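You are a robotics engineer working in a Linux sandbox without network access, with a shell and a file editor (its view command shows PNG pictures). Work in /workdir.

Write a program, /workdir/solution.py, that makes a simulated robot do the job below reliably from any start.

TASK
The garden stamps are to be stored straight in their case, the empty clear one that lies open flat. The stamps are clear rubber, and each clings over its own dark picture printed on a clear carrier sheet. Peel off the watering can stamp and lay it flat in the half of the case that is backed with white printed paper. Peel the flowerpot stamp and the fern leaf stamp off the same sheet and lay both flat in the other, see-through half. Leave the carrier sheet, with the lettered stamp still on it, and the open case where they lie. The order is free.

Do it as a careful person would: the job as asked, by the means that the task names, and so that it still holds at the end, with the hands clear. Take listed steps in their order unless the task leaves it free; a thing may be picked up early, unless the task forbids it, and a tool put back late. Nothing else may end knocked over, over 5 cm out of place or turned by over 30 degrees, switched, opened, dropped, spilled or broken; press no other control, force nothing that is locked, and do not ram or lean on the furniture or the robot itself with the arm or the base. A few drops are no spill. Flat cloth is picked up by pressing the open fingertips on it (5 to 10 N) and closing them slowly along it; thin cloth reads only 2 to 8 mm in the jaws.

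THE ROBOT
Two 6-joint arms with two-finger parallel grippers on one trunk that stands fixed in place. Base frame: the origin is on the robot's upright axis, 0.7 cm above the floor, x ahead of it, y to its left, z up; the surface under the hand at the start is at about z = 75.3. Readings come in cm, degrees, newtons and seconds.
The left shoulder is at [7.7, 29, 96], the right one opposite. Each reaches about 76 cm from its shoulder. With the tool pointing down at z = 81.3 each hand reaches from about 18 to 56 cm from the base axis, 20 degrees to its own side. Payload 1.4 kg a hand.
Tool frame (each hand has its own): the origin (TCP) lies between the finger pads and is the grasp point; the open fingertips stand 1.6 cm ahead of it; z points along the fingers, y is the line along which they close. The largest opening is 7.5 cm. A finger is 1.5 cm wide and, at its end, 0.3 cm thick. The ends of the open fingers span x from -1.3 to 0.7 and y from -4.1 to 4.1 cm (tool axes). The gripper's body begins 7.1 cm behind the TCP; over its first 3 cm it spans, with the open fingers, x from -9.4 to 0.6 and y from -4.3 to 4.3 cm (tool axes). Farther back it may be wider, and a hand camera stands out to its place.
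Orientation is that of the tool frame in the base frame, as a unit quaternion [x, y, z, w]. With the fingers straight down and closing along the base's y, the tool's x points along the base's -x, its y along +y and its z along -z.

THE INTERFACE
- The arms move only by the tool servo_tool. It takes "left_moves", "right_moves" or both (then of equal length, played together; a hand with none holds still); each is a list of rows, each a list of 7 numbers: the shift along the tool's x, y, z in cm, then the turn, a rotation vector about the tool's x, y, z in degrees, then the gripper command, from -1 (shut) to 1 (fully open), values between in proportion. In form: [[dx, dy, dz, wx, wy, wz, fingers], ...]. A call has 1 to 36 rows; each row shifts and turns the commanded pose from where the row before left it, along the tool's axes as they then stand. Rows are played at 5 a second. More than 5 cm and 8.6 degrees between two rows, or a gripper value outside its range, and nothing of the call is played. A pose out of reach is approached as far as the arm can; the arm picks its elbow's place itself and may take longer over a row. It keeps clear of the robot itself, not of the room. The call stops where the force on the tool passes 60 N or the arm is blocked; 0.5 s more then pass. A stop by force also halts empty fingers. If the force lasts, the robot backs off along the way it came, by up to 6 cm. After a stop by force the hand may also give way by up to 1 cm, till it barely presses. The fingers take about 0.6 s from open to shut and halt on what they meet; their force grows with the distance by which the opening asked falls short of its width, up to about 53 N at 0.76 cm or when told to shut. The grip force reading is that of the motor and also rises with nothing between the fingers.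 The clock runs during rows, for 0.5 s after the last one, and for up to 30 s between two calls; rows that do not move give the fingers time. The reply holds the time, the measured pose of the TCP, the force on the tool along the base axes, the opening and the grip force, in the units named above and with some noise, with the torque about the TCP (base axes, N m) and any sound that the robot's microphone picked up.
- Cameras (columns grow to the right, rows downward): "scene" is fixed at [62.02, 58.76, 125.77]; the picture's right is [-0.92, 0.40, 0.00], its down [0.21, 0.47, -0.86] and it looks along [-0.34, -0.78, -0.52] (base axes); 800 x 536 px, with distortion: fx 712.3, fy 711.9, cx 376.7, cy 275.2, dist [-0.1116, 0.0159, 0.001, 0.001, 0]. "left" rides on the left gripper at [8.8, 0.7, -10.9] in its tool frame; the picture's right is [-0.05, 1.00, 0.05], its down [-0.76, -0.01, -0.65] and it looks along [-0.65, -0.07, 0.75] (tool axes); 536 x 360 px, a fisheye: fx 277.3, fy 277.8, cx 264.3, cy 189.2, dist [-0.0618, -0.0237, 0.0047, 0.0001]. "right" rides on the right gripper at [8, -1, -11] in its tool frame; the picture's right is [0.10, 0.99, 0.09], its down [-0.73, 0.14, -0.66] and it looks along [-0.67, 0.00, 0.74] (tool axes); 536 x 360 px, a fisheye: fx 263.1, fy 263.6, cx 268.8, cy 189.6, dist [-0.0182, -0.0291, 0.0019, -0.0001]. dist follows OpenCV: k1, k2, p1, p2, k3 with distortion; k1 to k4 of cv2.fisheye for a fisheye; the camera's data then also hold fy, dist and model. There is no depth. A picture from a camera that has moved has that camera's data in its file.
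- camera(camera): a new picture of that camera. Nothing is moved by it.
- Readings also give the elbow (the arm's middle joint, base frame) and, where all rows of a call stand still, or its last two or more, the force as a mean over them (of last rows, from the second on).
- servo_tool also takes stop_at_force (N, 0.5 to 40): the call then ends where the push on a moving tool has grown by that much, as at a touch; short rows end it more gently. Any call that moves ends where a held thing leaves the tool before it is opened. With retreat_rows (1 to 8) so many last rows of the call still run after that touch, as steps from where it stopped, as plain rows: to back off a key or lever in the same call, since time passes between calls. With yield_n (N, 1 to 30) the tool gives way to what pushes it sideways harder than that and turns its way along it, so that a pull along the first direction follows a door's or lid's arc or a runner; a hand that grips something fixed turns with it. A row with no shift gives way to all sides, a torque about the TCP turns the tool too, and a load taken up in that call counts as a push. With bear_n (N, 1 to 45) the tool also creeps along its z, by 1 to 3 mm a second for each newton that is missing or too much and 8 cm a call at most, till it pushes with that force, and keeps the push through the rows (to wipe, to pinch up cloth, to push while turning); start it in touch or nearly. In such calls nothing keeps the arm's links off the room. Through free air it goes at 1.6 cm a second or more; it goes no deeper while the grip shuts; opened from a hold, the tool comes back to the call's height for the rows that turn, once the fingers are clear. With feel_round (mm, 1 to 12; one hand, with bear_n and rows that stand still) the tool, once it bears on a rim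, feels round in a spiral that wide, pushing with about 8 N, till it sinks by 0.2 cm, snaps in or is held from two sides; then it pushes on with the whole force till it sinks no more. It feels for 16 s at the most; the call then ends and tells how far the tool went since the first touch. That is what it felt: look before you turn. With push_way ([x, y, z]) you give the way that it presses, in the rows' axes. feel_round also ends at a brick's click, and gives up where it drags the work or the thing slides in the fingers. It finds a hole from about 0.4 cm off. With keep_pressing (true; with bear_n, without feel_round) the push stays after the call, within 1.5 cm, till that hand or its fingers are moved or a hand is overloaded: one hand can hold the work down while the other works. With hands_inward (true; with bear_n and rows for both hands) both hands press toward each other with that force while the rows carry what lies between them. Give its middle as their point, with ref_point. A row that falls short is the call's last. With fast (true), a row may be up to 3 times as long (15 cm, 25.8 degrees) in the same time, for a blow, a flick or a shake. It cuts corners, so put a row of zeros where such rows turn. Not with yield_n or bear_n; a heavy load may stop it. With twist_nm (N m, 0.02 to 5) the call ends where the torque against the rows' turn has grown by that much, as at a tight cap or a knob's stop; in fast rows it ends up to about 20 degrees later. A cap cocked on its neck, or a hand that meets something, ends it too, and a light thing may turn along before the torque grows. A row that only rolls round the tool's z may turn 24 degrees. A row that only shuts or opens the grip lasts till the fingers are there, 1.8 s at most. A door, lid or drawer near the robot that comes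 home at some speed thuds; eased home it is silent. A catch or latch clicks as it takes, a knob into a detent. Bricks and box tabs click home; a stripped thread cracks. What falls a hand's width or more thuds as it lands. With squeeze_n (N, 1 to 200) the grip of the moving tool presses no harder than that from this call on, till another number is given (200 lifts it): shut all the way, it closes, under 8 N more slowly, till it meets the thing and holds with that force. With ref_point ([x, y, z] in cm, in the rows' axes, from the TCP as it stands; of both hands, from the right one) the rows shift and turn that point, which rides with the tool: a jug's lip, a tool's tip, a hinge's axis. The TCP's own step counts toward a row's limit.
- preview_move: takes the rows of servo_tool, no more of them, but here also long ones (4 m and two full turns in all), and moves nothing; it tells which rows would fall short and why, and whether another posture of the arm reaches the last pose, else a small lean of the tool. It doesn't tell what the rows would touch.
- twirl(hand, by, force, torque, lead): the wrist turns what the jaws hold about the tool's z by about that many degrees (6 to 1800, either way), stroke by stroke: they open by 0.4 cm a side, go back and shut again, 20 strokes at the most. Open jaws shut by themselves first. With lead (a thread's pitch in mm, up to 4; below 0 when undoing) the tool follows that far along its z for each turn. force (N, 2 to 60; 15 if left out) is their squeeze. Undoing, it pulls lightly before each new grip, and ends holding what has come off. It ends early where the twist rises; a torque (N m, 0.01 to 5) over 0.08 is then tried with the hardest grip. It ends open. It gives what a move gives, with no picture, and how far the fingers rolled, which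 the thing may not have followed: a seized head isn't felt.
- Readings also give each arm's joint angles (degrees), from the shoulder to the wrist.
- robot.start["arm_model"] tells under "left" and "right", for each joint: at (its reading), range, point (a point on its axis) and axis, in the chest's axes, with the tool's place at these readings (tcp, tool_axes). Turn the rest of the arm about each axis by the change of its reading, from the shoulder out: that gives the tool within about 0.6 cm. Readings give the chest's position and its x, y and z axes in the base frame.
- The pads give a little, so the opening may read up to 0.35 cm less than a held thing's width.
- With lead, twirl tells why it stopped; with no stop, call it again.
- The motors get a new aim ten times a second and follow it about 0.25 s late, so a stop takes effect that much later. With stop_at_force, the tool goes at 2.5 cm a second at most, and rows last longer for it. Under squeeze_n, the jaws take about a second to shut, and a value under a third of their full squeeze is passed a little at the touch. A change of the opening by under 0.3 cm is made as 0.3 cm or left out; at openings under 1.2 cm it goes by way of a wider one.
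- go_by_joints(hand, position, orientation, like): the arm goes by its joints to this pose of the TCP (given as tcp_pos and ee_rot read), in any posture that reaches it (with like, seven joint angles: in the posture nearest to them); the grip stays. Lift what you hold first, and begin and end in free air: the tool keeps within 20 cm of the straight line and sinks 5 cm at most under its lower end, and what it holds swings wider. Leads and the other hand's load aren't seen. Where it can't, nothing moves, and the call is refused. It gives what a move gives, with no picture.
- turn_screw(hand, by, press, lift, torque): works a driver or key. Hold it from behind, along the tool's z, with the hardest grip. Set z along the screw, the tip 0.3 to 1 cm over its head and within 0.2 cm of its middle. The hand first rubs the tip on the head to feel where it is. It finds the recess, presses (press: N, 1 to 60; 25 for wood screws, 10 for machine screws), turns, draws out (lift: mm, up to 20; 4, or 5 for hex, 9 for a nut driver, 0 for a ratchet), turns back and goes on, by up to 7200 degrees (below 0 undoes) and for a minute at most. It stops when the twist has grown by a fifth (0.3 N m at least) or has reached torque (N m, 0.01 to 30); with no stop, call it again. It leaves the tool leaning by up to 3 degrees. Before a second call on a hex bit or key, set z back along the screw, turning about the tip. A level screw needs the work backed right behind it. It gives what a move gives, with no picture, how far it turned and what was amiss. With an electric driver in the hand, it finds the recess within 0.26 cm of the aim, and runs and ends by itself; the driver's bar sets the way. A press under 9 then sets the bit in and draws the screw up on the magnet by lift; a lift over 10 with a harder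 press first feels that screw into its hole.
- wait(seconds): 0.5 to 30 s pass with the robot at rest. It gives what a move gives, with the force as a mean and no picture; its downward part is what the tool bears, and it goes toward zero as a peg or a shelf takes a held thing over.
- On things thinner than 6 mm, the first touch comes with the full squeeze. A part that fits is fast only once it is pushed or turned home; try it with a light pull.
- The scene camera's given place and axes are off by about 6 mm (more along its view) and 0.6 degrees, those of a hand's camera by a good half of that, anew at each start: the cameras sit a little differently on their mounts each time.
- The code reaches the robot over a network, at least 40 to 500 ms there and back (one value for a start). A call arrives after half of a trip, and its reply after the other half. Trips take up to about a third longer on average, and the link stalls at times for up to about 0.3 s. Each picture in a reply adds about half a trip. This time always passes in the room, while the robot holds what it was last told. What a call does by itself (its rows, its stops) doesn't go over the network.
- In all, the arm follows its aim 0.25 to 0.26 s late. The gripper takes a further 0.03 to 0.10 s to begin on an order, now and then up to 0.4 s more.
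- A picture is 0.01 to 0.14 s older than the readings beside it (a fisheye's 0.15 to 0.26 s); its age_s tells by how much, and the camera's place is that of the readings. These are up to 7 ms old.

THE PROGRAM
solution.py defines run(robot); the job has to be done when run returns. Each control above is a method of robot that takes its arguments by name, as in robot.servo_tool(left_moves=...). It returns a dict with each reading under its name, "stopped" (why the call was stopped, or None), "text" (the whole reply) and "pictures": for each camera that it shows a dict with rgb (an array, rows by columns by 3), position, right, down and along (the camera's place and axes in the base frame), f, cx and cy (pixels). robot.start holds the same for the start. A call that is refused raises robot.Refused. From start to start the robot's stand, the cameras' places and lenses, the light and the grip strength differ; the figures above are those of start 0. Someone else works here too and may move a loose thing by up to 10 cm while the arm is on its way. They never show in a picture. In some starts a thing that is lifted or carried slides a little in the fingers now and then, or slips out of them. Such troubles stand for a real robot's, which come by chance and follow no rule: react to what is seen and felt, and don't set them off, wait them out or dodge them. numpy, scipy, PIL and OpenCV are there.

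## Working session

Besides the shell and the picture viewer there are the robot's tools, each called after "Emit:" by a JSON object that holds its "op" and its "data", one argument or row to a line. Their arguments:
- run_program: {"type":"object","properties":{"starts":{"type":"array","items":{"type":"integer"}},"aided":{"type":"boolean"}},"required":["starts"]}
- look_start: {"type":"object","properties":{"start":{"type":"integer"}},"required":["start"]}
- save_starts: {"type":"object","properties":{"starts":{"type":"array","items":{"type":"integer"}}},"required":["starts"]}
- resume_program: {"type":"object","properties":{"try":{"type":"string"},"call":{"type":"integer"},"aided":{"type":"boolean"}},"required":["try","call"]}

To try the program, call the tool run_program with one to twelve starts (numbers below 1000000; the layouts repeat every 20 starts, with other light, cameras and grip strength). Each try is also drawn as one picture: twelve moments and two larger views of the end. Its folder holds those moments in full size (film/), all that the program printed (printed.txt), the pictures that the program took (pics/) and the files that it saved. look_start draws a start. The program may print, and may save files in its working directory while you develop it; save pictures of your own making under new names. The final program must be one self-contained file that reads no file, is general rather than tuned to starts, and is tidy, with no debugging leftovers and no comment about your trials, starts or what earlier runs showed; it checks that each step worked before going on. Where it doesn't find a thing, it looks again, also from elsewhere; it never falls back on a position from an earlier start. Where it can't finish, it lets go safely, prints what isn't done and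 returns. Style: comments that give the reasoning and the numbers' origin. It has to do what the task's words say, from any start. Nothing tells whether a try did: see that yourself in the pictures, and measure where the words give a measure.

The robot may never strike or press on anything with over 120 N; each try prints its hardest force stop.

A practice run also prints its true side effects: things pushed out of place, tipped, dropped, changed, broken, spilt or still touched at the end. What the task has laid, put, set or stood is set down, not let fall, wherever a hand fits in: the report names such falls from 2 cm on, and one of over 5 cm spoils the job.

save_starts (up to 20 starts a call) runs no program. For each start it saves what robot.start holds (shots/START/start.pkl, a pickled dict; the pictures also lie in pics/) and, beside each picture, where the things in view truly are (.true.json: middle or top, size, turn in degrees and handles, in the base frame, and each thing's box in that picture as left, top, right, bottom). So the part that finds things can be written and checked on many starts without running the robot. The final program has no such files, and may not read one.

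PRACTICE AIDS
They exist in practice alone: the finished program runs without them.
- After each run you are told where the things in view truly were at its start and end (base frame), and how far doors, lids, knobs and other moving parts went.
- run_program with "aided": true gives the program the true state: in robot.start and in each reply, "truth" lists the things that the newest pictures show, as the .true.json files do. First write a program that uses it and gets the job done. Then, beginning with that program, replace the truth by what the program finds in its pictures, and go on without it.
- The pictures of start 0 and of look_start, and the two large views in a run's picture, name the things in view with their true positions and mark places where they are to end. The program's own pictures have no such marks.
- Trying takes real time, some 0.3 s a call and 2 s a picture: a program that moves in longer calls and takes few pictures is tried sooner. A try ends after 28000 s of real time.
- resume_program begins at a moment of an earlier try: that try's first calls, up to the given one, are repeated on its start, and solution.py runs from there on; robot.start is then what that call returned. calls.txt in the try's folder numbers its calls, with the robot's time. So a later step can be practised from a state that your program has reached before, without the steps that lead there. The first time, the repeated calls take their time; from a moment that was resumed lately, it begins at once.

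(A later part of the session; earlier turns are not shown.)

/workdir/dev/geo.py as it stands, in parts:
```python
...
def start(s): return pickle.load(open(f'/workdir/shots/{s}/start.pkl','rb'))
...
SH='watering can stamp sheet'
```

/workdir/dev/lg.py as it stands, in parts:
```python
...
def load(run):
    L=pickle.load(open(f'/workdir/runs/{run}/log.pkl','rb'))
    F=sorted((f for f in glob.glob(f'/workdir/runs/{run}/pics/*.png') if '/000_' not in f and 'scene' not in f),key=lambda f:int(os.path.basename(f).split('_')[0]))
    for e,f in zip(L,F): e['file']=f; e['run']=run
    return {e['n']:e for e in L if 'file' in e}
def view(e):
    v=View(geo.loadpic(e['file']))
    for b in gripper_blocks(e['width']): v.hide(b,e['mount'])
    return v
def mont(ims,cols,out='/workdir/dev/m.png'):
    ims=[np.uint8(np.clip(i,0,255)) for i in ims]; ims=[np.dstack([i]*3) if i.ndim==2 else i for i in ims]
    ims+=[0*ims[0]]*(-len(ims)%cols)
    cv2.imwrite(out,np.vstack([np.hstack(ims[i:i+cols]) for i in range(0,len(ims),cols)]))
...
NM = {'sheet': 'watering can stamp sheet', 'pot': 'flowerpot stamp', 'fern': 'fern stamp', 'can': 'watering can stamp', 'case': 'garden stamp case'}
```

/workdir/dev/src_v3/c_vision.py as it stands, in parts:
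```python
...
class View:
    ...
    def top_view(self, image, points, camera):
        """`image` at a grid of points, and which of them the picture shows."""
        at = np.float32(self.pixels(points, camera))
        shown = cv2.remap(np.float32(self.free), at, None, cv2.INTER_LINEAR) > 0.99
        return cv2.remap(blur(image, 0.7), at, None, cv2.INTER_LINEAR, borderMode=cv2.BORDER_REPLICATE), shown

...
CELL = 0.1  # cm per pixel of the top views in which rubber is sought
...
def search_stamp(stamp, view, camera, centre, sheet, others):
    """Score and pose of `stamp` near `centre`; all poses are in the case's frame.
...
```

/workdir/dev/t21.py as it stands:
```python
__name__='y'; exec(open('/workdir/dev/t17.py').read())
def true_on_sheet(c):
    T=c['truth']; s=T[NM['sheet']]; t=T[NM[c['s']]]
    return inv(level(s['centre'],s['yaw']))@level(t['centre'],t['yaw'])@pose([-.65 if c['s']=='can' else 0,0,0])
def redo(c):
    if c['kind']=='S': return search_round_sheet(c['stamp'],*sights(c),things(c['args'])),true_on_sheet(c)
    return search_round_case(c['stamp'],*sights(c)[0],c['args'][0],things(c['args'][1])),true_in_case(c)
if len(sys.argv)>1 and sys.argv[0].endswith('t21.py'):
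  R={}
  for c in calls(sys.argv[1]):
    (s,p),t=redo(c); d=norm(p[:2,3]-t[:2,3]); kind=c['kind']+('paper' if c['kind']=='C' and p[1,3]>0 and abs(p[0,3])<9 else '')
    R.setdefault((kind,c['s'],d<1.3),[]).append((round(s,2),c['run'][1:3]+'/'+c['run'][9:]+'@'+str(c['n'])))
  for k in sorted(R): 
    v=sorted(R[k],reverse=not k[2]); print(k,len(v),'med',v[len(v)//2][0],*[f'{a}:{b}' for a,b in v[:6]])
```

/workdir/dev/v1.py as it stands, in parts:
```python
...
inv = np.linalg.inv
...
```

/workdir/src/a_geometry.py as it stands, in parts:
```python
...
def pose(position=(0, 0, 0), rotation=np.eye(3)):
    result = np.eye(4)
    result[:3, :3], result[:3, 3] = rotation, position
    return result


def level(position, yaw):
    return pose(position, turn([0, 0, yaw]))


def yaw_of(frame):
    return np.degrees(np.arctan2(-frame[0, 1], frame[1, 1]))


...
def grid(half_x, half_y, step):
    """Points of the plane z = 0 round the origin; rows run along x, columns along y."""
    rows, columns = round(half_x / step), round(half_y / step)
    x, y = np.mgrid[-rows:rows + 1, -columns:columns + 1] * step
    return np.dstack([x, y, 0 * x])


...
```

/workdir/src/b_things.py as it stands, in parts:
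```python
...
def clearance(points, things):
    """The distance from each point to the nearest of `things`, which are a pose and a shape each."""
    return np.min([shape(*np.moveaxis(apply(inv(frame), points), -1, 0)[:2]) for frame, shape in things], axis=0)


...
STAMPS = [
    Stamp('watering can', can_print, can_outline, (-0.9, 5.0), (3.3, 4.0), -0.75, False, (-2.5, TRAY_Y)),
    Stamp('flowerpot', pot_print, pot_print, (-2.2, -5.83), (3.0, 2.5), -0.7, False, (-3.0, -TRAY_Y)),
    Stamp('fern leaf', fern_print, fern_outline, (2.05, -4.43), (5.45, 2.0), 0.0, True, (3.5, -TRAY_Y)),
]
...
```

```bash
cd /workdir && cat dev/hook.py dev/x6.py dev/mk.sh dev/br.sh && ls runs | tail -15
```

```text
# ---- dev logging
import pickle, traceback
np.set_printoptions(precision=2, suppress=True, linewidth=220)
_f, _g, LOG, TRUTH, NCALL = open('say.txt', 'w'), open('brief.txt', 'w'), [], {}, [0]
NM = {'sheet': 'watering can stamp sheet', 'pot': 'flowerpot stamp', 'fern': 'fern stamp', 'can': 'watering can stamp', 'case': 'garden stamp case'}
def say(*a): print(*a, file=_f, flush=True)
def brief(*a): print(NCALL[0], *a, file=_g, flush=True); say('##', *a)
def fmt(v, p=1): return ','.join(f'{x:.{p}f}' for x in v)
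def angles_of(R):
    a = Rotation.from_matrix(R @ np.diag([-1., 1, -1])).as_euler('ZXY', degrees=True); return np.array([a[0], -a[2], a[1]])
FIRST = {}
def state(name):
    if NM[name] not in TRUTH: return ''
    t, sh = TRUTH[NM[name]], TRUTH[NM['sheet']]; s0 = FIRST[NM['sheet']]; z0 = s0['centre'][2]
    c = turn([0, 0, -sh['yaw']]) @ (np.array(t['centre']) - sh['centre'])
    return f"{name}({fmt(c[:2])}) y{t['yaw']-sh['yaw']:.0f} t{t['tilt']} z{t['foot_top_z'][0]-z0:.1f}-{t['foot_top_z'][1]-z0:.1f} sh{fmt(np.array(sh['centre'])-s0['centre'])}/{fmt((np.array(TRUTH[NM['case']]['centre'])-FIRST[NM['case']]['centre'])[:2])}"
class Spy:
    subject = 'fern'
    def __init__(self, robot):
        self.robot, self.start, self.Refused = robot, robot.start, robot.Refused; Spy.job = None; self.take(robot.start); FIRST.update(TRUTH); NCALL[0] = 0
    def take(self, r):
        NCALL[0] += 1
        for t in r.get('truth') or []: TRUTH[t['name']] = t
        return r
    def camera(self, **k): return self.take(self.robot.camera(**k))
    def servo_tool(self, **k): return self.take(self.robot.servo_tool(**k))
    def wait(self, **k): return self.take(self.robot.wait(**k))
_send, _look = Hand.send, Hand.look
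def send(self, *a, **k):
    r = _send(self, *a, **k); s = self.side
    who = [f.name for f in traceback.extract_stack()[:-1] if f.name not in ('go', 'nudge', 'set_fingers', 'g', 'bring')][-1]
    extra = [l[:110] for l in r['text'].split('\n') if not l.startswith(('t:', 'left_', 'right_', 'chest', 'stops so far')) and 'allow a turn' not in l]
    self.line = f"{fmt(self.nib[:3,3],2)} a{fmt(angles_of(self.nib[:3,:3]))} e{fmt(self.read[:3,3]-self.aim[:3,3])} F{fmt(r[s+'_force'],0)} w{self.width},{r[s+'_grip_force']:.0f} {state(Spy.subject)}"
    say(NCALL[0], s[0], who, self.line, *extra)
    if any('held thing' not in e for e in extra): brief('!!', *extra)
    elif extra and who not in ('work_loose', 'lift', 'pinch'): word(f'LEFT@{NCALL[0]}:{who}')
    return r
def look(self):
    v = _look(self); who = [f.name for f in traceback.extract_stack()[:-1]][-3:]
    LOG.append(dict(n=NCALL[0], side=self.side, who=who, subject=Spy.subject, nib=self.nib, mount=self.mount, width=self.width, truth=dict(TRUTH), sheet=np.copy(Spy.job.sheet), case=np.copy(Spy.job.case)))
    return v
Hand.send, Hand.look = send, look
def dump(): pickle.dump(LOG, open('log.pkl', 'wb'))

SHORT = {'fern leaf': 'fern', 'flowerpot': 'pot', 'watering can': 'can'}
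CALLS = []
def word(*a): print(*a, end=' ', file=_g, flush=True); say('##', *a)
def wrap(owner, name, after, before=None):
    G = globals(); f = getattr(owner, name) if owner else G[name]
    def g(*a, **k):
        if before: before(*a)
        n = NCALL[0]; r = f(*a, **k); after(r, NCALL[0] - n, *a); return r
    if owner: setattr(owner, name, g)
    else: G[name] = g
def _begin(job, stamp): Spy.job = job; Spy.subject = SHORT[stamp.name]; word(f'\n{NCALL[0]} {Spy.subject}:')
def _found(r, n, stamp, view, cam, centre, sheet, others):
    p = inv(sheet) @ r[1]; on = r[1][0, 3] > 9; q = p if on else r[1]
    word(f"{'S' if on else 'C'}@{NCALL[0]} {r[0]:.2f}({fmt(q[:2,3])},{yaw_of(q):.0f})" if r[0] > .48 else '.'); say('   truth', state(Spy.subject))
    CALLS.append(dict(kind='C', name=stamp.name, views=[(view.n, cam)], args=(centre, [(f, s.__name__) for f, s in others]), result=r, truth=dict(TRUTH)))
def _fit(r, n, view, *a):
    say('FIT', round(r[0], 2))
    if view.fisheye: LOG[-1].update(cam=r[1], match=r[0])
    if r[0] < .7 and not {'target', 'sight_case'} & {f.name for f in traceback.extract_stack()}: word(f'fit{r[0]:.2f}')
def _case(r, n, view, cam, reach, yaws):
    say('CASE', round(r[0], 2), r[1][:2, 3])
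    if r[0] < .58 and reach < 30: word(f'case{r[0]:.2f}')
wrap(Hand, 'look', lambda r, n, h: setattr(r, 'n', NCALL[0]))
wrap(Job, 'store', lambda r, n, *a: word('DONE', state(Spy.subject).split()[-1] if TRUTH else ''), _begin)
wrap(None, 'fit_fingers', lambda r, n, *a: word(f'cal{r[0]:.2f}'))
wrap(None, 'fit_sheet', _fit); wrap(None, 'search_case', _case)
wrap(None, 'search_stamp', _found)
wrap(Job, 'seek', lambda r, n, j, h, st, *a: in_its_tray(st, r) or word('TRUE', *state(Spy.subject).split()[:3]))
wrap(Job, 'stand_on', lambda r, n, j, h, *a: word(f'| {h.side[0]}{angles_of(h.nib[:3,:3])[1]:.0f} n{n} x{h.miss[0]:.2f}'))
wrap(Job, 'pinch', lambda r, n, j, h, *a: n and word(f'w{h.width}@{NCALL[0]}'))
wrap(Job, 'work_loose', lambda r, n, j, h, *a: h.resisted and word('HELD'))
wrap(Job, 'came_away', lambda r, n, j, h, *a: r or word('STAYED'))
_strokes = peeling_strokes
def peeling_strokes(*a):
    k = 0
    try:
        for k, aim in enumerate(_strokes(*a)): yield aim
    finally: word(f's{k}')
wrap(Hand, 'touch_down', lambda r, n, h, *a: setattr(h, 'miss', r))
wrap(None, 'print_is_bare', lambda r, n, *a: word('bare' if r else 'COVERED', *state(Spy.subject).split()[3:4]))
_run = run
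def run(robot):
    robot = Spy(robot)
    try: _run(robot)
    finally: dump(); pickle.dump(CALLS, open('found.pkl', 'wb'))
    if TRUTH:
        robot.camera(camera='scene'); word('\nEND', *[' '.join(state(n).split()[2:4]) for n in SHORT.values()], 'case', fmt(np.array(TRUTH[NM['case']]['centre']) - FIRST[NM['case']]['centre']))
    word('\n')
# drops each stamp once, part way through the carry
_lay = Job.lay_down; DROPPED = set(); SEED = 0
def lay_down(self, hand, stamp):
    if stamp not in DROPPED:
        DROPPED.add(stamp)
        k = int(abs(FIRST[NM['sheet']]['centre'][1]) * 10) + SEED
        x = [-4.0, -6.8, -9.0, -2.0, -11.5][(k + STAMPS.index(stamp)) % 5]
        a, b = hand.nib[:3, 3], apply(self.case, [*stamp.spot, CARRY])
        xa, xb = apply(inv(self.sheet), a)[0], apply(inv(self.sheet), b)[0]
        s = max((x - xa) / (xb - xa), 0)
        hand.go(pose(a + s * (b - a), hand.nib[:3, :3]), pace=1.5)
        o = hand.opening; hand.set_fingers(hand.load + 1.2, rest=3); hand.set_fingers(o, rest=2)
        hand.look(); word('DROP', *state(Spy.subject).split()[:4], '\n     ')
    return _lay(self, hand, stamp)
Job.lay_down = lay_down
cd /workdir; cat src/*.py dev/hook.py $@ > solution.py; python3 -m py_compile solution.py && python3 -m pyflakes solution.py 2>/dev/null | head
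cd /workdir; r=$(ls runs | tail -1 | cut -c1-3); for d in runs/${1:-$r}_*; do echo -n "${d#runs/}"; cat $d/brief.txt; cat $d/printed.txt | tail -3; done
031_start40
031_start42
031_start44
031_start46
031_start57
031_start9
032_start42
032_start44
032_start9
033_start0
033_start1
033_start5
033_start50
033_start7
033_start9
```

```bash
cd /workdir && cat dev/lg.py dev/t25.py dev/t27.py dev/t28.py; wc -l dev/det.py
```

```text
import sys,glob,pickle,os; sys.path.insert(0,'/workdir/dev')
import geo
for _f in sorted(glob.glob('/workdir/src/*.py')): exec(open(_f).read())
def load(run):
    L=pickle.load(open(f'/workdir/runs/{run}/log.pkl','rb'))
    F=sorted((f for f in glob.glob(f'/workdir/runs/{run}/pics/*.png') if '/000_' not in f and 'scene' not in f),key=lambda f:int(os.path.basename(f).split('_')[0]))
    for e,f in zip(L,F): e['file']=f; e['run']=run
    return {e['n']:e for e in L if 'file' in e}
def view(e):
    v=View(geo.loadpic(e['file']))
    for b in gripper_blocks(e['width']): v.hide(b,e['mount'])
    return v
def mont(ims,cols,out='/workdir/dev/m.png'):
    ims=[np.uint8(np.clip(i,0,255)) for i in ims]; ims=[np.dstack([i]*3) if i.ndim==2 else i for i in ims]
    ims+=[0*ims[0]]*(-len(ims)%cols)
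    cv2.imwrite(out,np.vstack([np.hstack(ims[i:i+cols]) for i in range(0,len(ims),cols)]))
def show(items,cols=3,crop=np.s_[20:280,70:470],scale=1):
    ims=[]
    for r,n in items:
        a=cv2.imread(load(r)[n]['file'])[crop].astype('f4'); a=(a/np.percentile(a,99.5))**.7*255
        ims.append(cv2.resize(a,None,fx=scale,fy=scale,interpolation=cv2.INTER_CUBIC if scale>1 else cv2.INTER_AREA))
    mont(ims,cols)
NM = {'sheet': 'watering can stamp sheet', 'pot': 'flowerpot stamp', 'fern': 'fern stamp', 'can': 'watering can stamp', 'case': 'garden stamp case'}
import sys; ARGS=sys.argv[1:]; sys.argv=['x']
exec(open('/workdir/dev/t24.py').read())
ims=[]
for a in ARGS:
    run,rest=a.split('/'); st,n=rest.split('@'); L=load(f'0{run}_start{st}')
    n=min(k for k in L if k>=int(n) and L[k].get('match',0)>.6); e=L[n]; v=view(e)
    P=grid(7,11,.08); rgb=np.float32(cv2.imread(e['file'])); top=np.dstack([v.top_view(rgb[...,i],P,e['cam'])[0] for i in range(3)]); sh=v.top_view(rgb[...,0],P,e['cam'])[1]
    m=sh&(box(P[...,0],P[...,1],*SHEET_HALF)<-.3); g=top.mean(2); w=top[...,2]-top[...,0]
    k=np.polyfit(g[m],w[m],1); t=w-np.polyval(k,g)
    print(a,n,k.round(2),np.median(top[m],axis=0).round(),e['cam'][:3,3].round())
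    o=top*1.4
    for s in ST: o[abs(clearance(P,[(true_on_sheet(e['truth'],s),ST[s].outline)])-.12)<.05]=(0,255,0)
    ims.append(np.hstack([o,np.dstack([(100+blur(t,2)*22)*sh]*3)]))
mont(ims,2)
# cache of top views for all logged searches
import sys; ARGS=sys.argv[1:]; sys.argv=['x']
exec(open('/workdir/dev/t21.py').read())
out=[]
for c in calls(ARGS[0]):
    v,cam=sights(c)[-1]; th=c['args'] if c['kind']=='S' else c['args'][1]
    sheet,case=th[0][0],th[1][0]; T=c['truth']
    tr=lambda s: (true_on_sheet if c['kind']=='S' else true_in_case)(dict(c,s=s))
    F=inv(case); F[2,3]=0
    centre=apply(F,[*(c['stamp'].home if c['kind']=='S' else c['args'][0]),0])[:2]
    e=c['L'][c['n']]
    out.append(dict(id=c['run'][1:3]+'/'+c['run'][9:]+'@'+str(c['n']),kind=c['kind'],s=c['s'],e={k:e[k] for k in('file','width','mount')},cam=F@cam,sheet=F@sheet,centre=centre,true={s:F@tr(s) for s in('can','pot','fern')}))
pickle.dump(out,open('dev/cases.pkl','wb')); print(len(out))
import sys; ARGS=sys.argv[1:]
exec(open('/workdir/dev/lg.py').read()); exec(open('/workdir/dev/det.py').read()); cv2.setNumThreads(1)
ST=dict(can=STAMPS[0],pot=STAMPS[1],fern=STAMPS[2]); CASES=pickle.load(open('dev/cases.pkl','rb'))
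def do(c):
    v=view(c['e']); rgb=np.float32(cv2.imread(c['e']['file'])); v.tint=rgb[...,2]-rgb[...,0]
    others=[(c['sheet'],lettering),(c['sheet'],sheet_border),(np.eye(4),case_walls)]+[(c['true'][s],ST[s].outline) for s in ST if s!=c['s']]
    return (v,rgb)+search_stamp(ST[c['s']],v,c['cam'],c['centre'],c['sheet'],others)
def zone(c):
    p=c['true'][c['s']][:3,3]; q=apply(inv(c['sheet']),p)
    return 'home' if norm(q[:2]-ST[c['s']].home)<.3 else 'sheet' if q[0]>-4.2 else 'gap' if p[0]>8 else 'paper' if p[1]>0 else 'tray'
def one(c):
    v,rgb,(s,p),P,M,C=do(c); t=c['true'][c['s']]; d=norm(P[...,:2]-t[:2,3],axis=2)
    inview=norm(c['centre']-t[:2,3])<5.5 and v.top_view(v.log,t[None,None,:3,3]*[1,1,0],c['cam'])[1].all()
    return c['id'],zone(c),c['s'],M[d<1].max() if inview else None,M[d>3].max(),norm(p[:2,3]-t[:2,3]),(yaw_of(p)-yaw_of(t)+180)%360-180
if '@' in ARGS[-1]:
    ims=[]
    for a in ARGS:
        if '=' in a: PAR.update(eval(f'dict({a})')); continue
        c=next(c for c in CASES if c['id']==a); v,rgb,(s,p),P,M,C=do(c); print(one(c))
        t=np.dstack([v.top_view(rgb[...,i],P,c['cam'])[0] for i in range(3)])*1.5; o=t.copy()
        for q,col in ((c['true'][c['s']],(0,255,0)),(p,(0,0,255))): o[abs(clearance(P,[(q,ST[c['s']].outline)])-.12)<.06]=col
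        k=C[0][1][...,None]*(60+C[0][0]*2000)[...,None]*[.7,1,1]+C[1][1][...,None]*(110+C[1][0]*200)[...,None]*[1,1,.7]+C[2][1][...,None]*(110+C[2][0]*200)[...,None]
        ims.append(np.hstack([k,o]))
    mont(ims,3)
else:
  from multiprocessing import Pool
  seen={}; use=[]
  for c in CASES:
    k=(c['id'].split('@')[0],c['s'],c['kind'],zone(c)); seen[k]=seen.get(k,0)+1
    if seen[k]<=(6 if zone(c)=='gap' else 3): use.append(c)
  for a in ARGS:
    keep=dict(PAR); PAR.update(eval(f'dict({a})')); print('==',a,len(use))
    with Pool(2) as pool: R=pool.map(one,use)
    for z in ('home','sheet','gap','tray','paper'):
        v=sorted((round(float(r[3]),2),r[0]+r[2][0]) for r in R if r[1]==z and r[3] is not None); print(z,len(v),'med',v[len(v)//2][0],*[f'{a}:{b}' for a,b in v[:9 if z=='gap' else 3]])
    print('false',*[f'{a}:{b}' for a,b in sorted(((round(float(r[4]),2),r[0]+r[2][0]) for r in R),reverse=True)[:7]])
    PAR.clear(); PAR.update(keep)
44 dev/det.py
```

```bash
cd /workdir && cp -r src dev/src_v4
sh dev/br.sh 033 | cut -c1-900
```

```text
033_start0
0 can: cal0.06 | l14 n18 x0.19 w3.36@32 s2 bare z1.5-3.2 DROP can(-10.4,6.6) y-1 t6 z0.1-1.0 
      . . . C@91 0.67(6.5,6.9,-0) TRUE can(-10.5,6.7) y-1 t6 | l14 n12 x0.15 w2.46@115 C@160 0.74(-2.3,8.2,-0) DONE sh0.0,0.0,0.1/-0.4,-0.1 
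160 pot: cal0.04 | r17 n40 x-0.04 w3.01@213 s2 bare z2.1-3.3 DROP pot(-3.3,-5.9) y0 t0 z0.1-0.3 
      . . S@268 0.64(-6.3,-6.2,91) TRUE pot(-3.3,-5.9) y0 t0 | r16 n20 x-0.11 w2.19@297 . . S@340 0.65(-5.8,-6.1,91) TRUE pot(-3.4,-5.8) y0 t0 | r16 n22 x0.12 w2.19@371 . . S@415 0.59(-5.2,-6.1,91) S@417 0.66(-5.2,-6.0,91) TRUE pot(-3.2,-5.9) y0 t0 | r16 n18 x-0.24 w2.19@444 . . S@489 0.58(-3.1,-5.8,-4) S@491 0.63(-3.2,-5.8,-3) TRUE pot(-3.2,-6.0) y0 t0 | r14 n20 x-0.16 w3.01@521 s2 LEFT@525:lift_off C@569 0.79(-2.4,-7.4,-5) DONE sh-1.5,-0.4,0.1/-0.5,-0.2 
569 fern: | r26 n20 x0.03 w5.52@597 s3 w3.33@607 bare z1.8-3.8 DROP fern(-6.7,-6.7) y-1 t22 z-0.2-1.0 
      case0.56 . . . . . . . TRUE fern(-6.6,-6.7) y0 t24 | r23 n18 x0.04 w3.61@700 COVERED z-0.2-1.0 STAYED . . . . . . TRUE fern(-6.5,-7.1) y1 t24 
END t24 z-0.2-1.0 t0 z0.1-0.4 t0 z0.1-0.4 case -0.3,-0.1,0.0 
 Not done: the fern leaf stamp, because it is nowhere to be seen.
033_start1
0 can: cal0.06 | l14 n24 x0.10 w3.34@38 s2 bare z1.9-3.7 DROP can(-2.9,5.6) y-1 t1 z0.0-0.4 
      . C@90 0.51(-3.3,6.8,80) S@92 0.72(-3.6,5.6,2) TRUE can(-2.9,5.6) y-1 t1 | l14 n24 x-0.10 w2.46@128 C@170 0.62(-2.4,7.9,-5) DONE sh0.0,-0.1,0.1/0.0,0.0 
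170 pot: | l15 n24 x0.15 w3.0@202 s2 bare z1.9-3.2 DROP pot(-6.4,-6.0) y-1 t6 z-0.2-0.5 
      . C@256 0.48(-9.2,-9.4,100) S@258 0.68(-6.5,-6.0,-3) TRUE pot(-6.4,-6.0) y-1 t6 | l14 n24 x-0.04 w2.25@292 LEFT@293:lift_off C@336 0.77(-2.5,-7.0,-5) DONE sh0.1,-0.1,0.1/0.0,0.1 
336 fern: | l17 n18 x-0.02 w5.5@360 s5 w3.44@372 bare z3.0-4.9 DROP fern(-8.8,-5.6) y0 t0 z0.6-0.9 
      . . S@425 0.56(-6.7,-5.8,-1) S@427 0.57(-6.7,-5.5,179) S@429 0.61(-8.6,-5.7,-1) TRUE fern(-8.8,-5.6) y0 t0 | l14 n26 x0.05 w3.42@466 C@512 0.67(8.1,-5.2,15) TRUE fern(-10.6,-5.0) y11 t10 | l14 n11 x-0.09 w3.49@533 C@580 0.67(7.8,-5.8,5) TRUE fern(-10.7,-4.9) y1 t0 | l14 n27 x-0.02 w5.5@615 C@662 0.74(7.7,-5.8,5) TRUE fern(-14.6,-8.5) y-8 t0 | l14 n11 x0.02 w5.5@681 C@725 0.65(7.8,-5.8,5) TRUE fern(-18.2,-11.9) y-19 t0 | l14 n11 x-0.02 w5.54@744 case0.57 case0.58 C@793 0.63(8.0,-5.8,5) TRUE fern(-23.2,-13.5) y-25 t0 822 !! left hand out of reach, approached as far as the arm can: row 6 (row 6: the arm would meet the robot's body; s
| l14 n27 x-0.00 w3.59@833 834 !! left hand out of reach, approached as far as the arm can: row 2 (row 2: the arm would meet the robot's body; s
case0.35 case0.53 case0.35 case0.52 case0.35 case0.53 857 !! left hand out of reach, approached as far as the arm can: row 36 (row 36: the arm would meet the robot's body;
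case0.37 case0.52 case0.45 case0.52 case0.37 case0.51 case0.37 case0.51 . . . C@911 0.71(7.8,-5.5,-0) TRUE fern(-23.5,-16.4) y-22 t0 case0.58 | l13 n14 x0.05 w5.52@935 case0.52 LEFT@943:touch_down 975 !! left hand out of reach, approached as far as the arm can: row 3 (row 3: the arm would meet the other arm; shor
976 !! left hand out of reach, approached as far as the arm can: row 1 (row 1: the arm would meet the other arm; shor
case0.34 case0.42 case0.43 case0.39 case0.27 case0.40 case0.45 case0.44 
END t0 z0.1-0.4 t0 z0.1-0.4 t0 z0.1-0.4 case -16.4,-8.1,0.0 
 Not done: the fern leaf stamp, because the carrier sheet or the open case is nowhere to be seen.
033_start5
0 can: cal0.05 | r14 n22 x-0.07 w3.33@36 s2 bare z1.8-3.6 DROP can(-5.5,4.9) y0 t6 z0.0-0.9 
      . . S@88 0.51(-6.0,4.9,4) S@90 0.52(-6.0,4.9,3) S@92 0.55(-6.0,4.9,3) . . TRUE can(-5.5,4.9) y0 t6 case0.41 case0.42 case0.41 case0.41 case0.42 
132 pot: | r13 n26 x0.13 w3.01@166 s2 bare z2.3-3.6 DROP pot(-8.3,-6.6) y1 t12 z0.1-1.1 
      . case0.56 . C@216 0.55(8.3,-7.2,-0) case0.57 C@218 0.61(8.2,-6.8,-0) TRUE pot(-8.3,-6.6) y1 t12 | r14 n12 x-0.02 w2.21@241 C@279 0.74(-2.2,-7.7,105) DONE sh-1.4,-0.8,0.1/0.0,0.0 
279 fern: | r14 n28 x0.08 w5.5@313 s0 w3.3@320 bare z2.4-4.4 DROP fern(-1.9,-5.2) y0 t0 z0.1-0.4 
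      case0.57 . . S@370 0.80(-1.8,-5.1,0) TRUE fern(-1.9,-5.2) y0 t0 | r13 n49 x-0.07 w5.5@428 s11 w3.33@446 case0.58 C@487 0.82(3.0,-8.0,-0) DONE sh-2.1,-1.3,0.1/0.0,0.0 
END t0 z0.1-0.4 t0 z0.1-0.4 t11 z0.0-1.3 case 0.0,0.0,0.0 
 Not done: the watering can stamp, because the hand's camera loses it close by.
033_start50
0 can: cal0.08 | l14 n24 x0.18 w3.36@38 s2 bare z1.6-3.3 DROP can(-10.4,5.9) y-1 t7 z0.1-1.1 
      . . . C@95 0.65(6.9,7.9,-5) TRUE can(-10.4,5.9) y0 t6 | l14 n31 x0.04 w2.56@138 . . . C@188 0.62(7.1,8.0,-5) TRUE can(-10.4,6.1) y-1 t8 | l14 n12 x-0.10 w2.62@212 . . . C@263 0.60(7.1,7.5,-0) C@265 0.52(5.9,7.0,-5) C@267 0.54(5.9,6.9,-170) . TRUE can(-10.4,6.3) y0 t4 | l14 n11 x-0.02 w2.37@294 C@335 0.69(-2.2,8.6,-5) DONE sh0.0,0.0,0.0/0.2,0.5 
335 pot: cal0.09 | r26 n22 x0.05 w3.01@370 s2 bare z1.6-2.9 DROP pot(-3.7,-6.5) y0 t1 z0.0-0.4 
      . . S@426 0.56(-3.8,-6.2,-103) S@428 0.62(-3.8,-6.2,-98) TRUE pot(-3.7,-6.5) y0 t1 | r30 n20 x-0.20 w2.18@458 . . S@506 0.58(-6.4,-6.8,87) S@508 0.60(-3.7,-6.2,-98) . . . TRUE pot(-3.7,-6.6) y0 t0 | r30 n22 x0.06 w2.18@546 . . S@592 0.59(-3.7,-6.2,-98) S@594 0.57(-3.5,-6.4,2) . . . TRUE pot(-3.6,-6.6) y0 t0 | r28 n22 x0.03 w2.3@632 . . S@680 0.61(-3.7,-6.2,-98) TRUE pot(-3.7,-6.6) y0 t0 | r30 n20 x-0.03 w2.27@710 . . S@755 0.59(-6.5,-6.9,92) S@757 0.62(-3.5,-6.5,7) TRUE pot(-3.7,-6.6) y0 t0 | r21 n18 x-0.15 w3.1@784 s3 LEFT@789:lift_off C@834 0.74(-2.3,-7.5,-5) DONE sh0.3,-0.1,0.0/0.0,0.3 
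834 fern: | r35 n16 x-0.07 w5.38@856 s0 w4.96@860 HELD | r35 n22 x0.07 w5.5@894 s3 w3.36@904 COVERED z0.0-0.4 STAYED S@923 0.79(2.0,-4.3,-179) TRUE fern(2.1,-4.3) y0 t0 | l36 n24 x0.03 w5.5@959 s3 w3.36@969 COVERED z0.0-0.3 STAYED S@995 0.84(1.1,-5.3,163) TRUE fern(1.1,-5.4) y-19 t0 | l34 n24 x0.04 w3.36@1034 DROP fern(-7.2,-5.5) y-19 t2 z-0.2-0.1 
      . . . . . . . TRUE fern(-7.2,-5.5) y-19 t2 | l32 n45 x-0.08 w3.36@1159 . . . . . . . TRUE fern(-7.2,-5.6) y-19 t2 
END t2 z-0.2-0.1 t0 z0.1-0.4 t0 z0.1-0.4 case 0.0,0.4,0.0 
 Not done: the fern leaf stamp, because it is nowhere to be seen.
033_start7
0 can: cal0.06 | r14 n24 x0.08 w3.33@38 s2 bare z1.8-3.5 DROP can(-5.8,4.9) y-1 t5 z0.0-0.8 
      . . S@93 0.62(-6.3,4.8,0) TRUE can(-5.8,4.9) y-1 t5 | r14 n24 x0.04 w2.52@129 LEFT@130:lift_off C@172 0.84(-1.7,7.0,-0) DONE sh0.0,0.1,0.0/0.0,0.0 
172 pot: | r14 n22 x0.02 w3.02@202 s1 LEFT@205:lift_off bare z2.0-3.4 DROP pot(-8.3,-6.8) y-1 t26 z-0.3-1.4 
      . . S@256 0.73(-7.9,-6.6,100) TRUE pot(-8.3,-6.8) y-1 t26 | r14 n24 x0.03 w2.09@290 . . S@335 0.57(-7.4,-6.9,8) S@337 0.51(-5.3,-6.7,93) S@339 0.67(-5.3,-6.6,90) TRUE pot(-7.8,-6.9) y14 t31 case0.41 case0.45 case0.45 case0.44 case0.45 
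376 fern: | r14 n22 x-0.15 w5.51@404 s6 w3.28@417 bare z1.9-3.9 DROP fern(-2.0,-5.8) y0 t0 z0.0-0.3 
      . . S@469 0.74(-2.0,-5.6,178) TRUE fern(-2.0,-5.8) y0 t0 | r14 n24 x-0.01 w3.25@507 C@549 0.77(3.0,-8.0,-0) DONE sh0.0,0.2,0.0/0.6,-0.3 
END t0 z0.0-0.3 t29 z-0.3-1.5 t0 z0.0-0.3 case 0.6,-0.3,0.0 
 Not done: the flowerpot stamp, because the hand's camera loses it close by.
033_start9
0 can: cal0.04 | l16 n24 x-0.01 w3.33@40 s2 bare z1.7-3.4 DROP can(-0.9,5.4) y0 t0 z0.0-0.3 
      . C@92 0.52(-3.5,6.8,90) S@94 0.71(-1.7,5.4,-1) TRUE can(-0.9,5.4) y0 t0 | l14 n50 x-0.01 w3.33@154 s2 C@201 0.81(-0.5,7.5,-0) DONE sh0.0,-0.2,0.0/-0.3,0.0 
201 pot: | l26 n49 x0.13 w3.0@260 s1 LEFT@263:lift_off bare z1.8-3.0 DROP pot(-10.5,-5.7) y-1 t8 z0.1-0.9 
      . . S@318 0.60(-6.3,-6.0,92) TRUE pot(-10.5,-5.7) y-1 t8 | l22 n22 x0.06 w2.18@352 . . . C@401 0.80(7.8,-5.4,-0) TRUE pot(-9.8,-5.6) y2 t8 | l14 n12 x-0.06 w2.18@424 C@468 0.77(-2.7,-6.8,-5) DONE sh0.0,-0.3,0.0/0.5,-0.3 
468 fern: | l36 n26 x0.02 w5.51@502 s3 w3.29@512 bare z1.5-3.5 DROP fern(-4.1,-4.7) y-1 t0 z0.0-0.3 
      . . S@567 0.49(-4.1,-4.6,1) S@569 0.58(-4.1,-4.6,-4) S@571 0.57(-4.2,-4.7,-4) S@573 0.60(-4.1,-4.8,-2) . TRUE fern(-4.1,-4.7) y-1 t0 case0.40 case0.43 case0.41 case0.43 case0.43 
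END t0 z0.0-0.3 t0 z0.1-0.4 t0 z0.1-0.4 case 0.6,-0.4,0.0 
 Not done: the fern leaf stamp, because the hand's camera loses it close by.
```

View /workdir/start0/pics/000_scene.png

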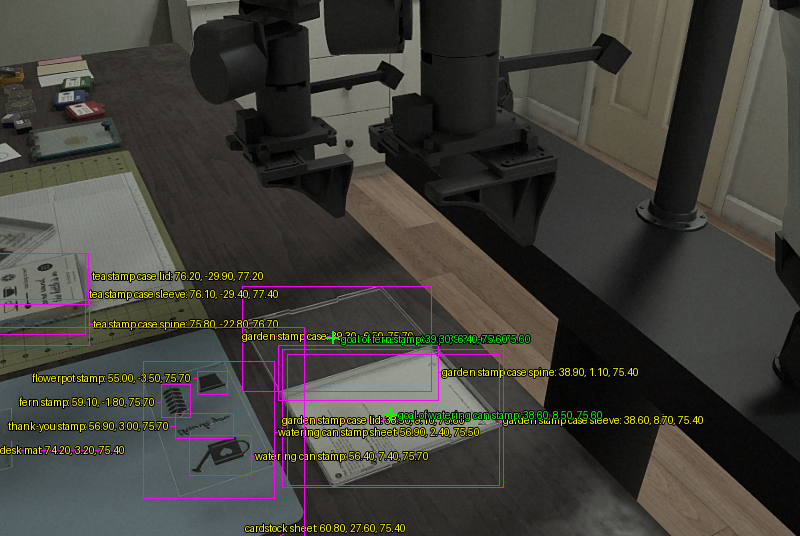

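```bash
cd /workdir && cat dev/t16.py && cat > dev/t34.py <<'E'
# show logged search_stamp calls (v3+ format): run/start@n ...
import sys; ARGS=sys.argv[1:]
exec(open('/workdir/dev/lg.py').read())
BY={s.name:s for s in STAMPS}; SH={'fern leaf':'fern','flowerpot':'pot','watering can':'can'}
def calls(pat):
    for d in sorted(glob.glob(f'/workdir/runs/{pat}')):
        run=os.path.basename(d); L=load(run)
        for c in pickle.load(open(d+'/found.pkl','rb')):
            n,cam=c['views'][0]; centre,oth=c['args']; oth=[(f,globals()[s]) for f,s in oth]; T=c['truth']; s=SH[c['name']]
            true=None
            if T:
                sh,t=T[NM['sheet']],T[NM[s]]
                off={'can':(-.6,0),'pot':(0,0),'fern':(0,-.05)}[s]
                true=oth[0][0]@inv(level(sh['centre'],sh['yaw']))@level(t['centre'],t['yaw'])@pose([*off,0])
            yield dict(id=f'{run[1:3]}/{run[9:]}@{n}',e=L[n],cam=cam,centre=np.array(centre),others=oth,sheet=oth[0][0],stamp=BY[c['name']],s=s,true=true,result=c['result'],tilt=T and t['tilt'])
def picture(c):
    v=view(c['e']); rgb=np.float32(cv2.imread(c['e']['file'])); P=grid(9,9,CELL)+[*c['centre'],.15]; K=[]
    global correlate; keep=correlate
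    def spy(image,shown,*a):
        if len(K)<3: K.append((image,shown))
        return keep(image,shown,*a)
    correlate=spy; s,p=search_stamp(c['stamp'],v,c['cam'],c['centre'],c['sheet'],c['others']); correlate=keep
    print(c['id'],round(s,2),p[:2,3].round(1),round(yaw_of(p)),'true',c['true'] is not None and (c['true'][:2,3].round(1),round(yaw_of(c['true']))))
    t=np.dstack([v.top_view(rgb[...,i],P,c['cam'])[0] for i in range(3)]); t=(t/np.percentile(t,97))**.6*230; o=t.copy()
    for q,col in ((c['true'],(0,255,0)),(p,(0,0,255))):
        if q is not None: o[abs(clearance(P,[(q,c['stamp'].outline)])-.12)<.06]=col
    k=K[0][1][...,None]*(60+K[0][0]*2000)[...,None]*[.7,1,1]+K[1][1][...,None]*(110+K[1][0]*200)[...,None]*[1,1,.7]+K[2][1][...,None]*(110+K[2][0]*10000)[...,None]
    return np.hstack([t,k,o])
if __name__=='__main__' and ARGS:
    ims=[]
    for a in ARGS:
        r,rest=a.split('/'); st=rest.split('@')[0]
        ims.append(picture(next(c for c in calls(f'0{r}_start{st}') if int(c['id'].split('@')[1])>=int(rest.split('@')[1]))))
    mont(ims,2)
E
python3 dev/t34.py 33/0@268 33/0@417 33/50@428 33/50@506 33/9@318 33/7@339 33/0@655 33/50@1085
```

```text
exec(open('/workdir/dev/lg.py').read())
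ST={s.name:s for s in STAMPS}; SH={'fern leaf':'fern','flowerpot':'pot','watering can':'can'}
def calls(pat):
    for d in sorted(glob.glob(f'/workdir/runs/{pat}_*/found.pkl')):
        run=d.split('/')[-2]; L=load(run)
        for c in pickle.load(open(d,'rb')):
            c.update(run=run,L=L,n=c['views'][-1][0],stamp=ST[c['name']],s=SH[c['name']]); yield c
def sights(c): return [(view(c['L'][n]),cam) for n,cam in c['views']]
def things(lst):
    return [(f,globals().get(n) or (lambda x,y: box(x,y,*SHEET_HALF)-.6)) for f,n in lst]
if __name__=='__main__':
    ims=[]
    for c in calls('02[12]'):
        if c['kind']=='C' and c['s']=='can' and (c['run'][9:],c['n']) in (('5',179),('27',182),('35',198),('24',592)):
            v,cam=sights(c)[0]; P=grid(7,7,.05)+[-1,TRAY_Y,.1]
            top,sh=v.top_view(v.log,P,cam); w,_=v.top_view(v.warmth,P,cam)
            rgb=cv2.imread(c['L'][c['n']]['file']); t=np.dstack([v.top_view(rgb[...,i],P,cam)[0] for i in range(3)])
            print(c['run'],np.median(t,axis=(0,1)))
            ims.append(np.vstack([(t-np.median(t,axis=(0,1)))*4+150,np.dstack([128+(blur(w,3)-np.median(w))*3000]*3)]))
    mont(ims,4)
33/0@268 0.64 [12.3 -4.5] 90 true (array([15.3, -4.3]), -1)
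33/0@417 0.66 [12.3 -4.4] 90 true (array([14.4, -4.3]), -1)
33/50@428 0.62 [13.7 -6.1] -100 true (array([13.8, -6.4]), -2)
33/50@506 0.58 [11.7 -6.5] 85 true (array([14.4, -6.4]), -2)
33/9@318 0.6 [12.1 -5.6] 90 true (array([ 7.9, -5.1]), -3)
33/7@339 0.67 [11.7 -5.8] 90 true (array([ 9.3, -6.1]), 14)
33/0@655 0.31 [11.3 -6.6] 25 true (array([10. , -7.2]), 2)
33/50@1086 0.32 [10.7 -6.2] -20 true (array([11., -6.]), -19)
```

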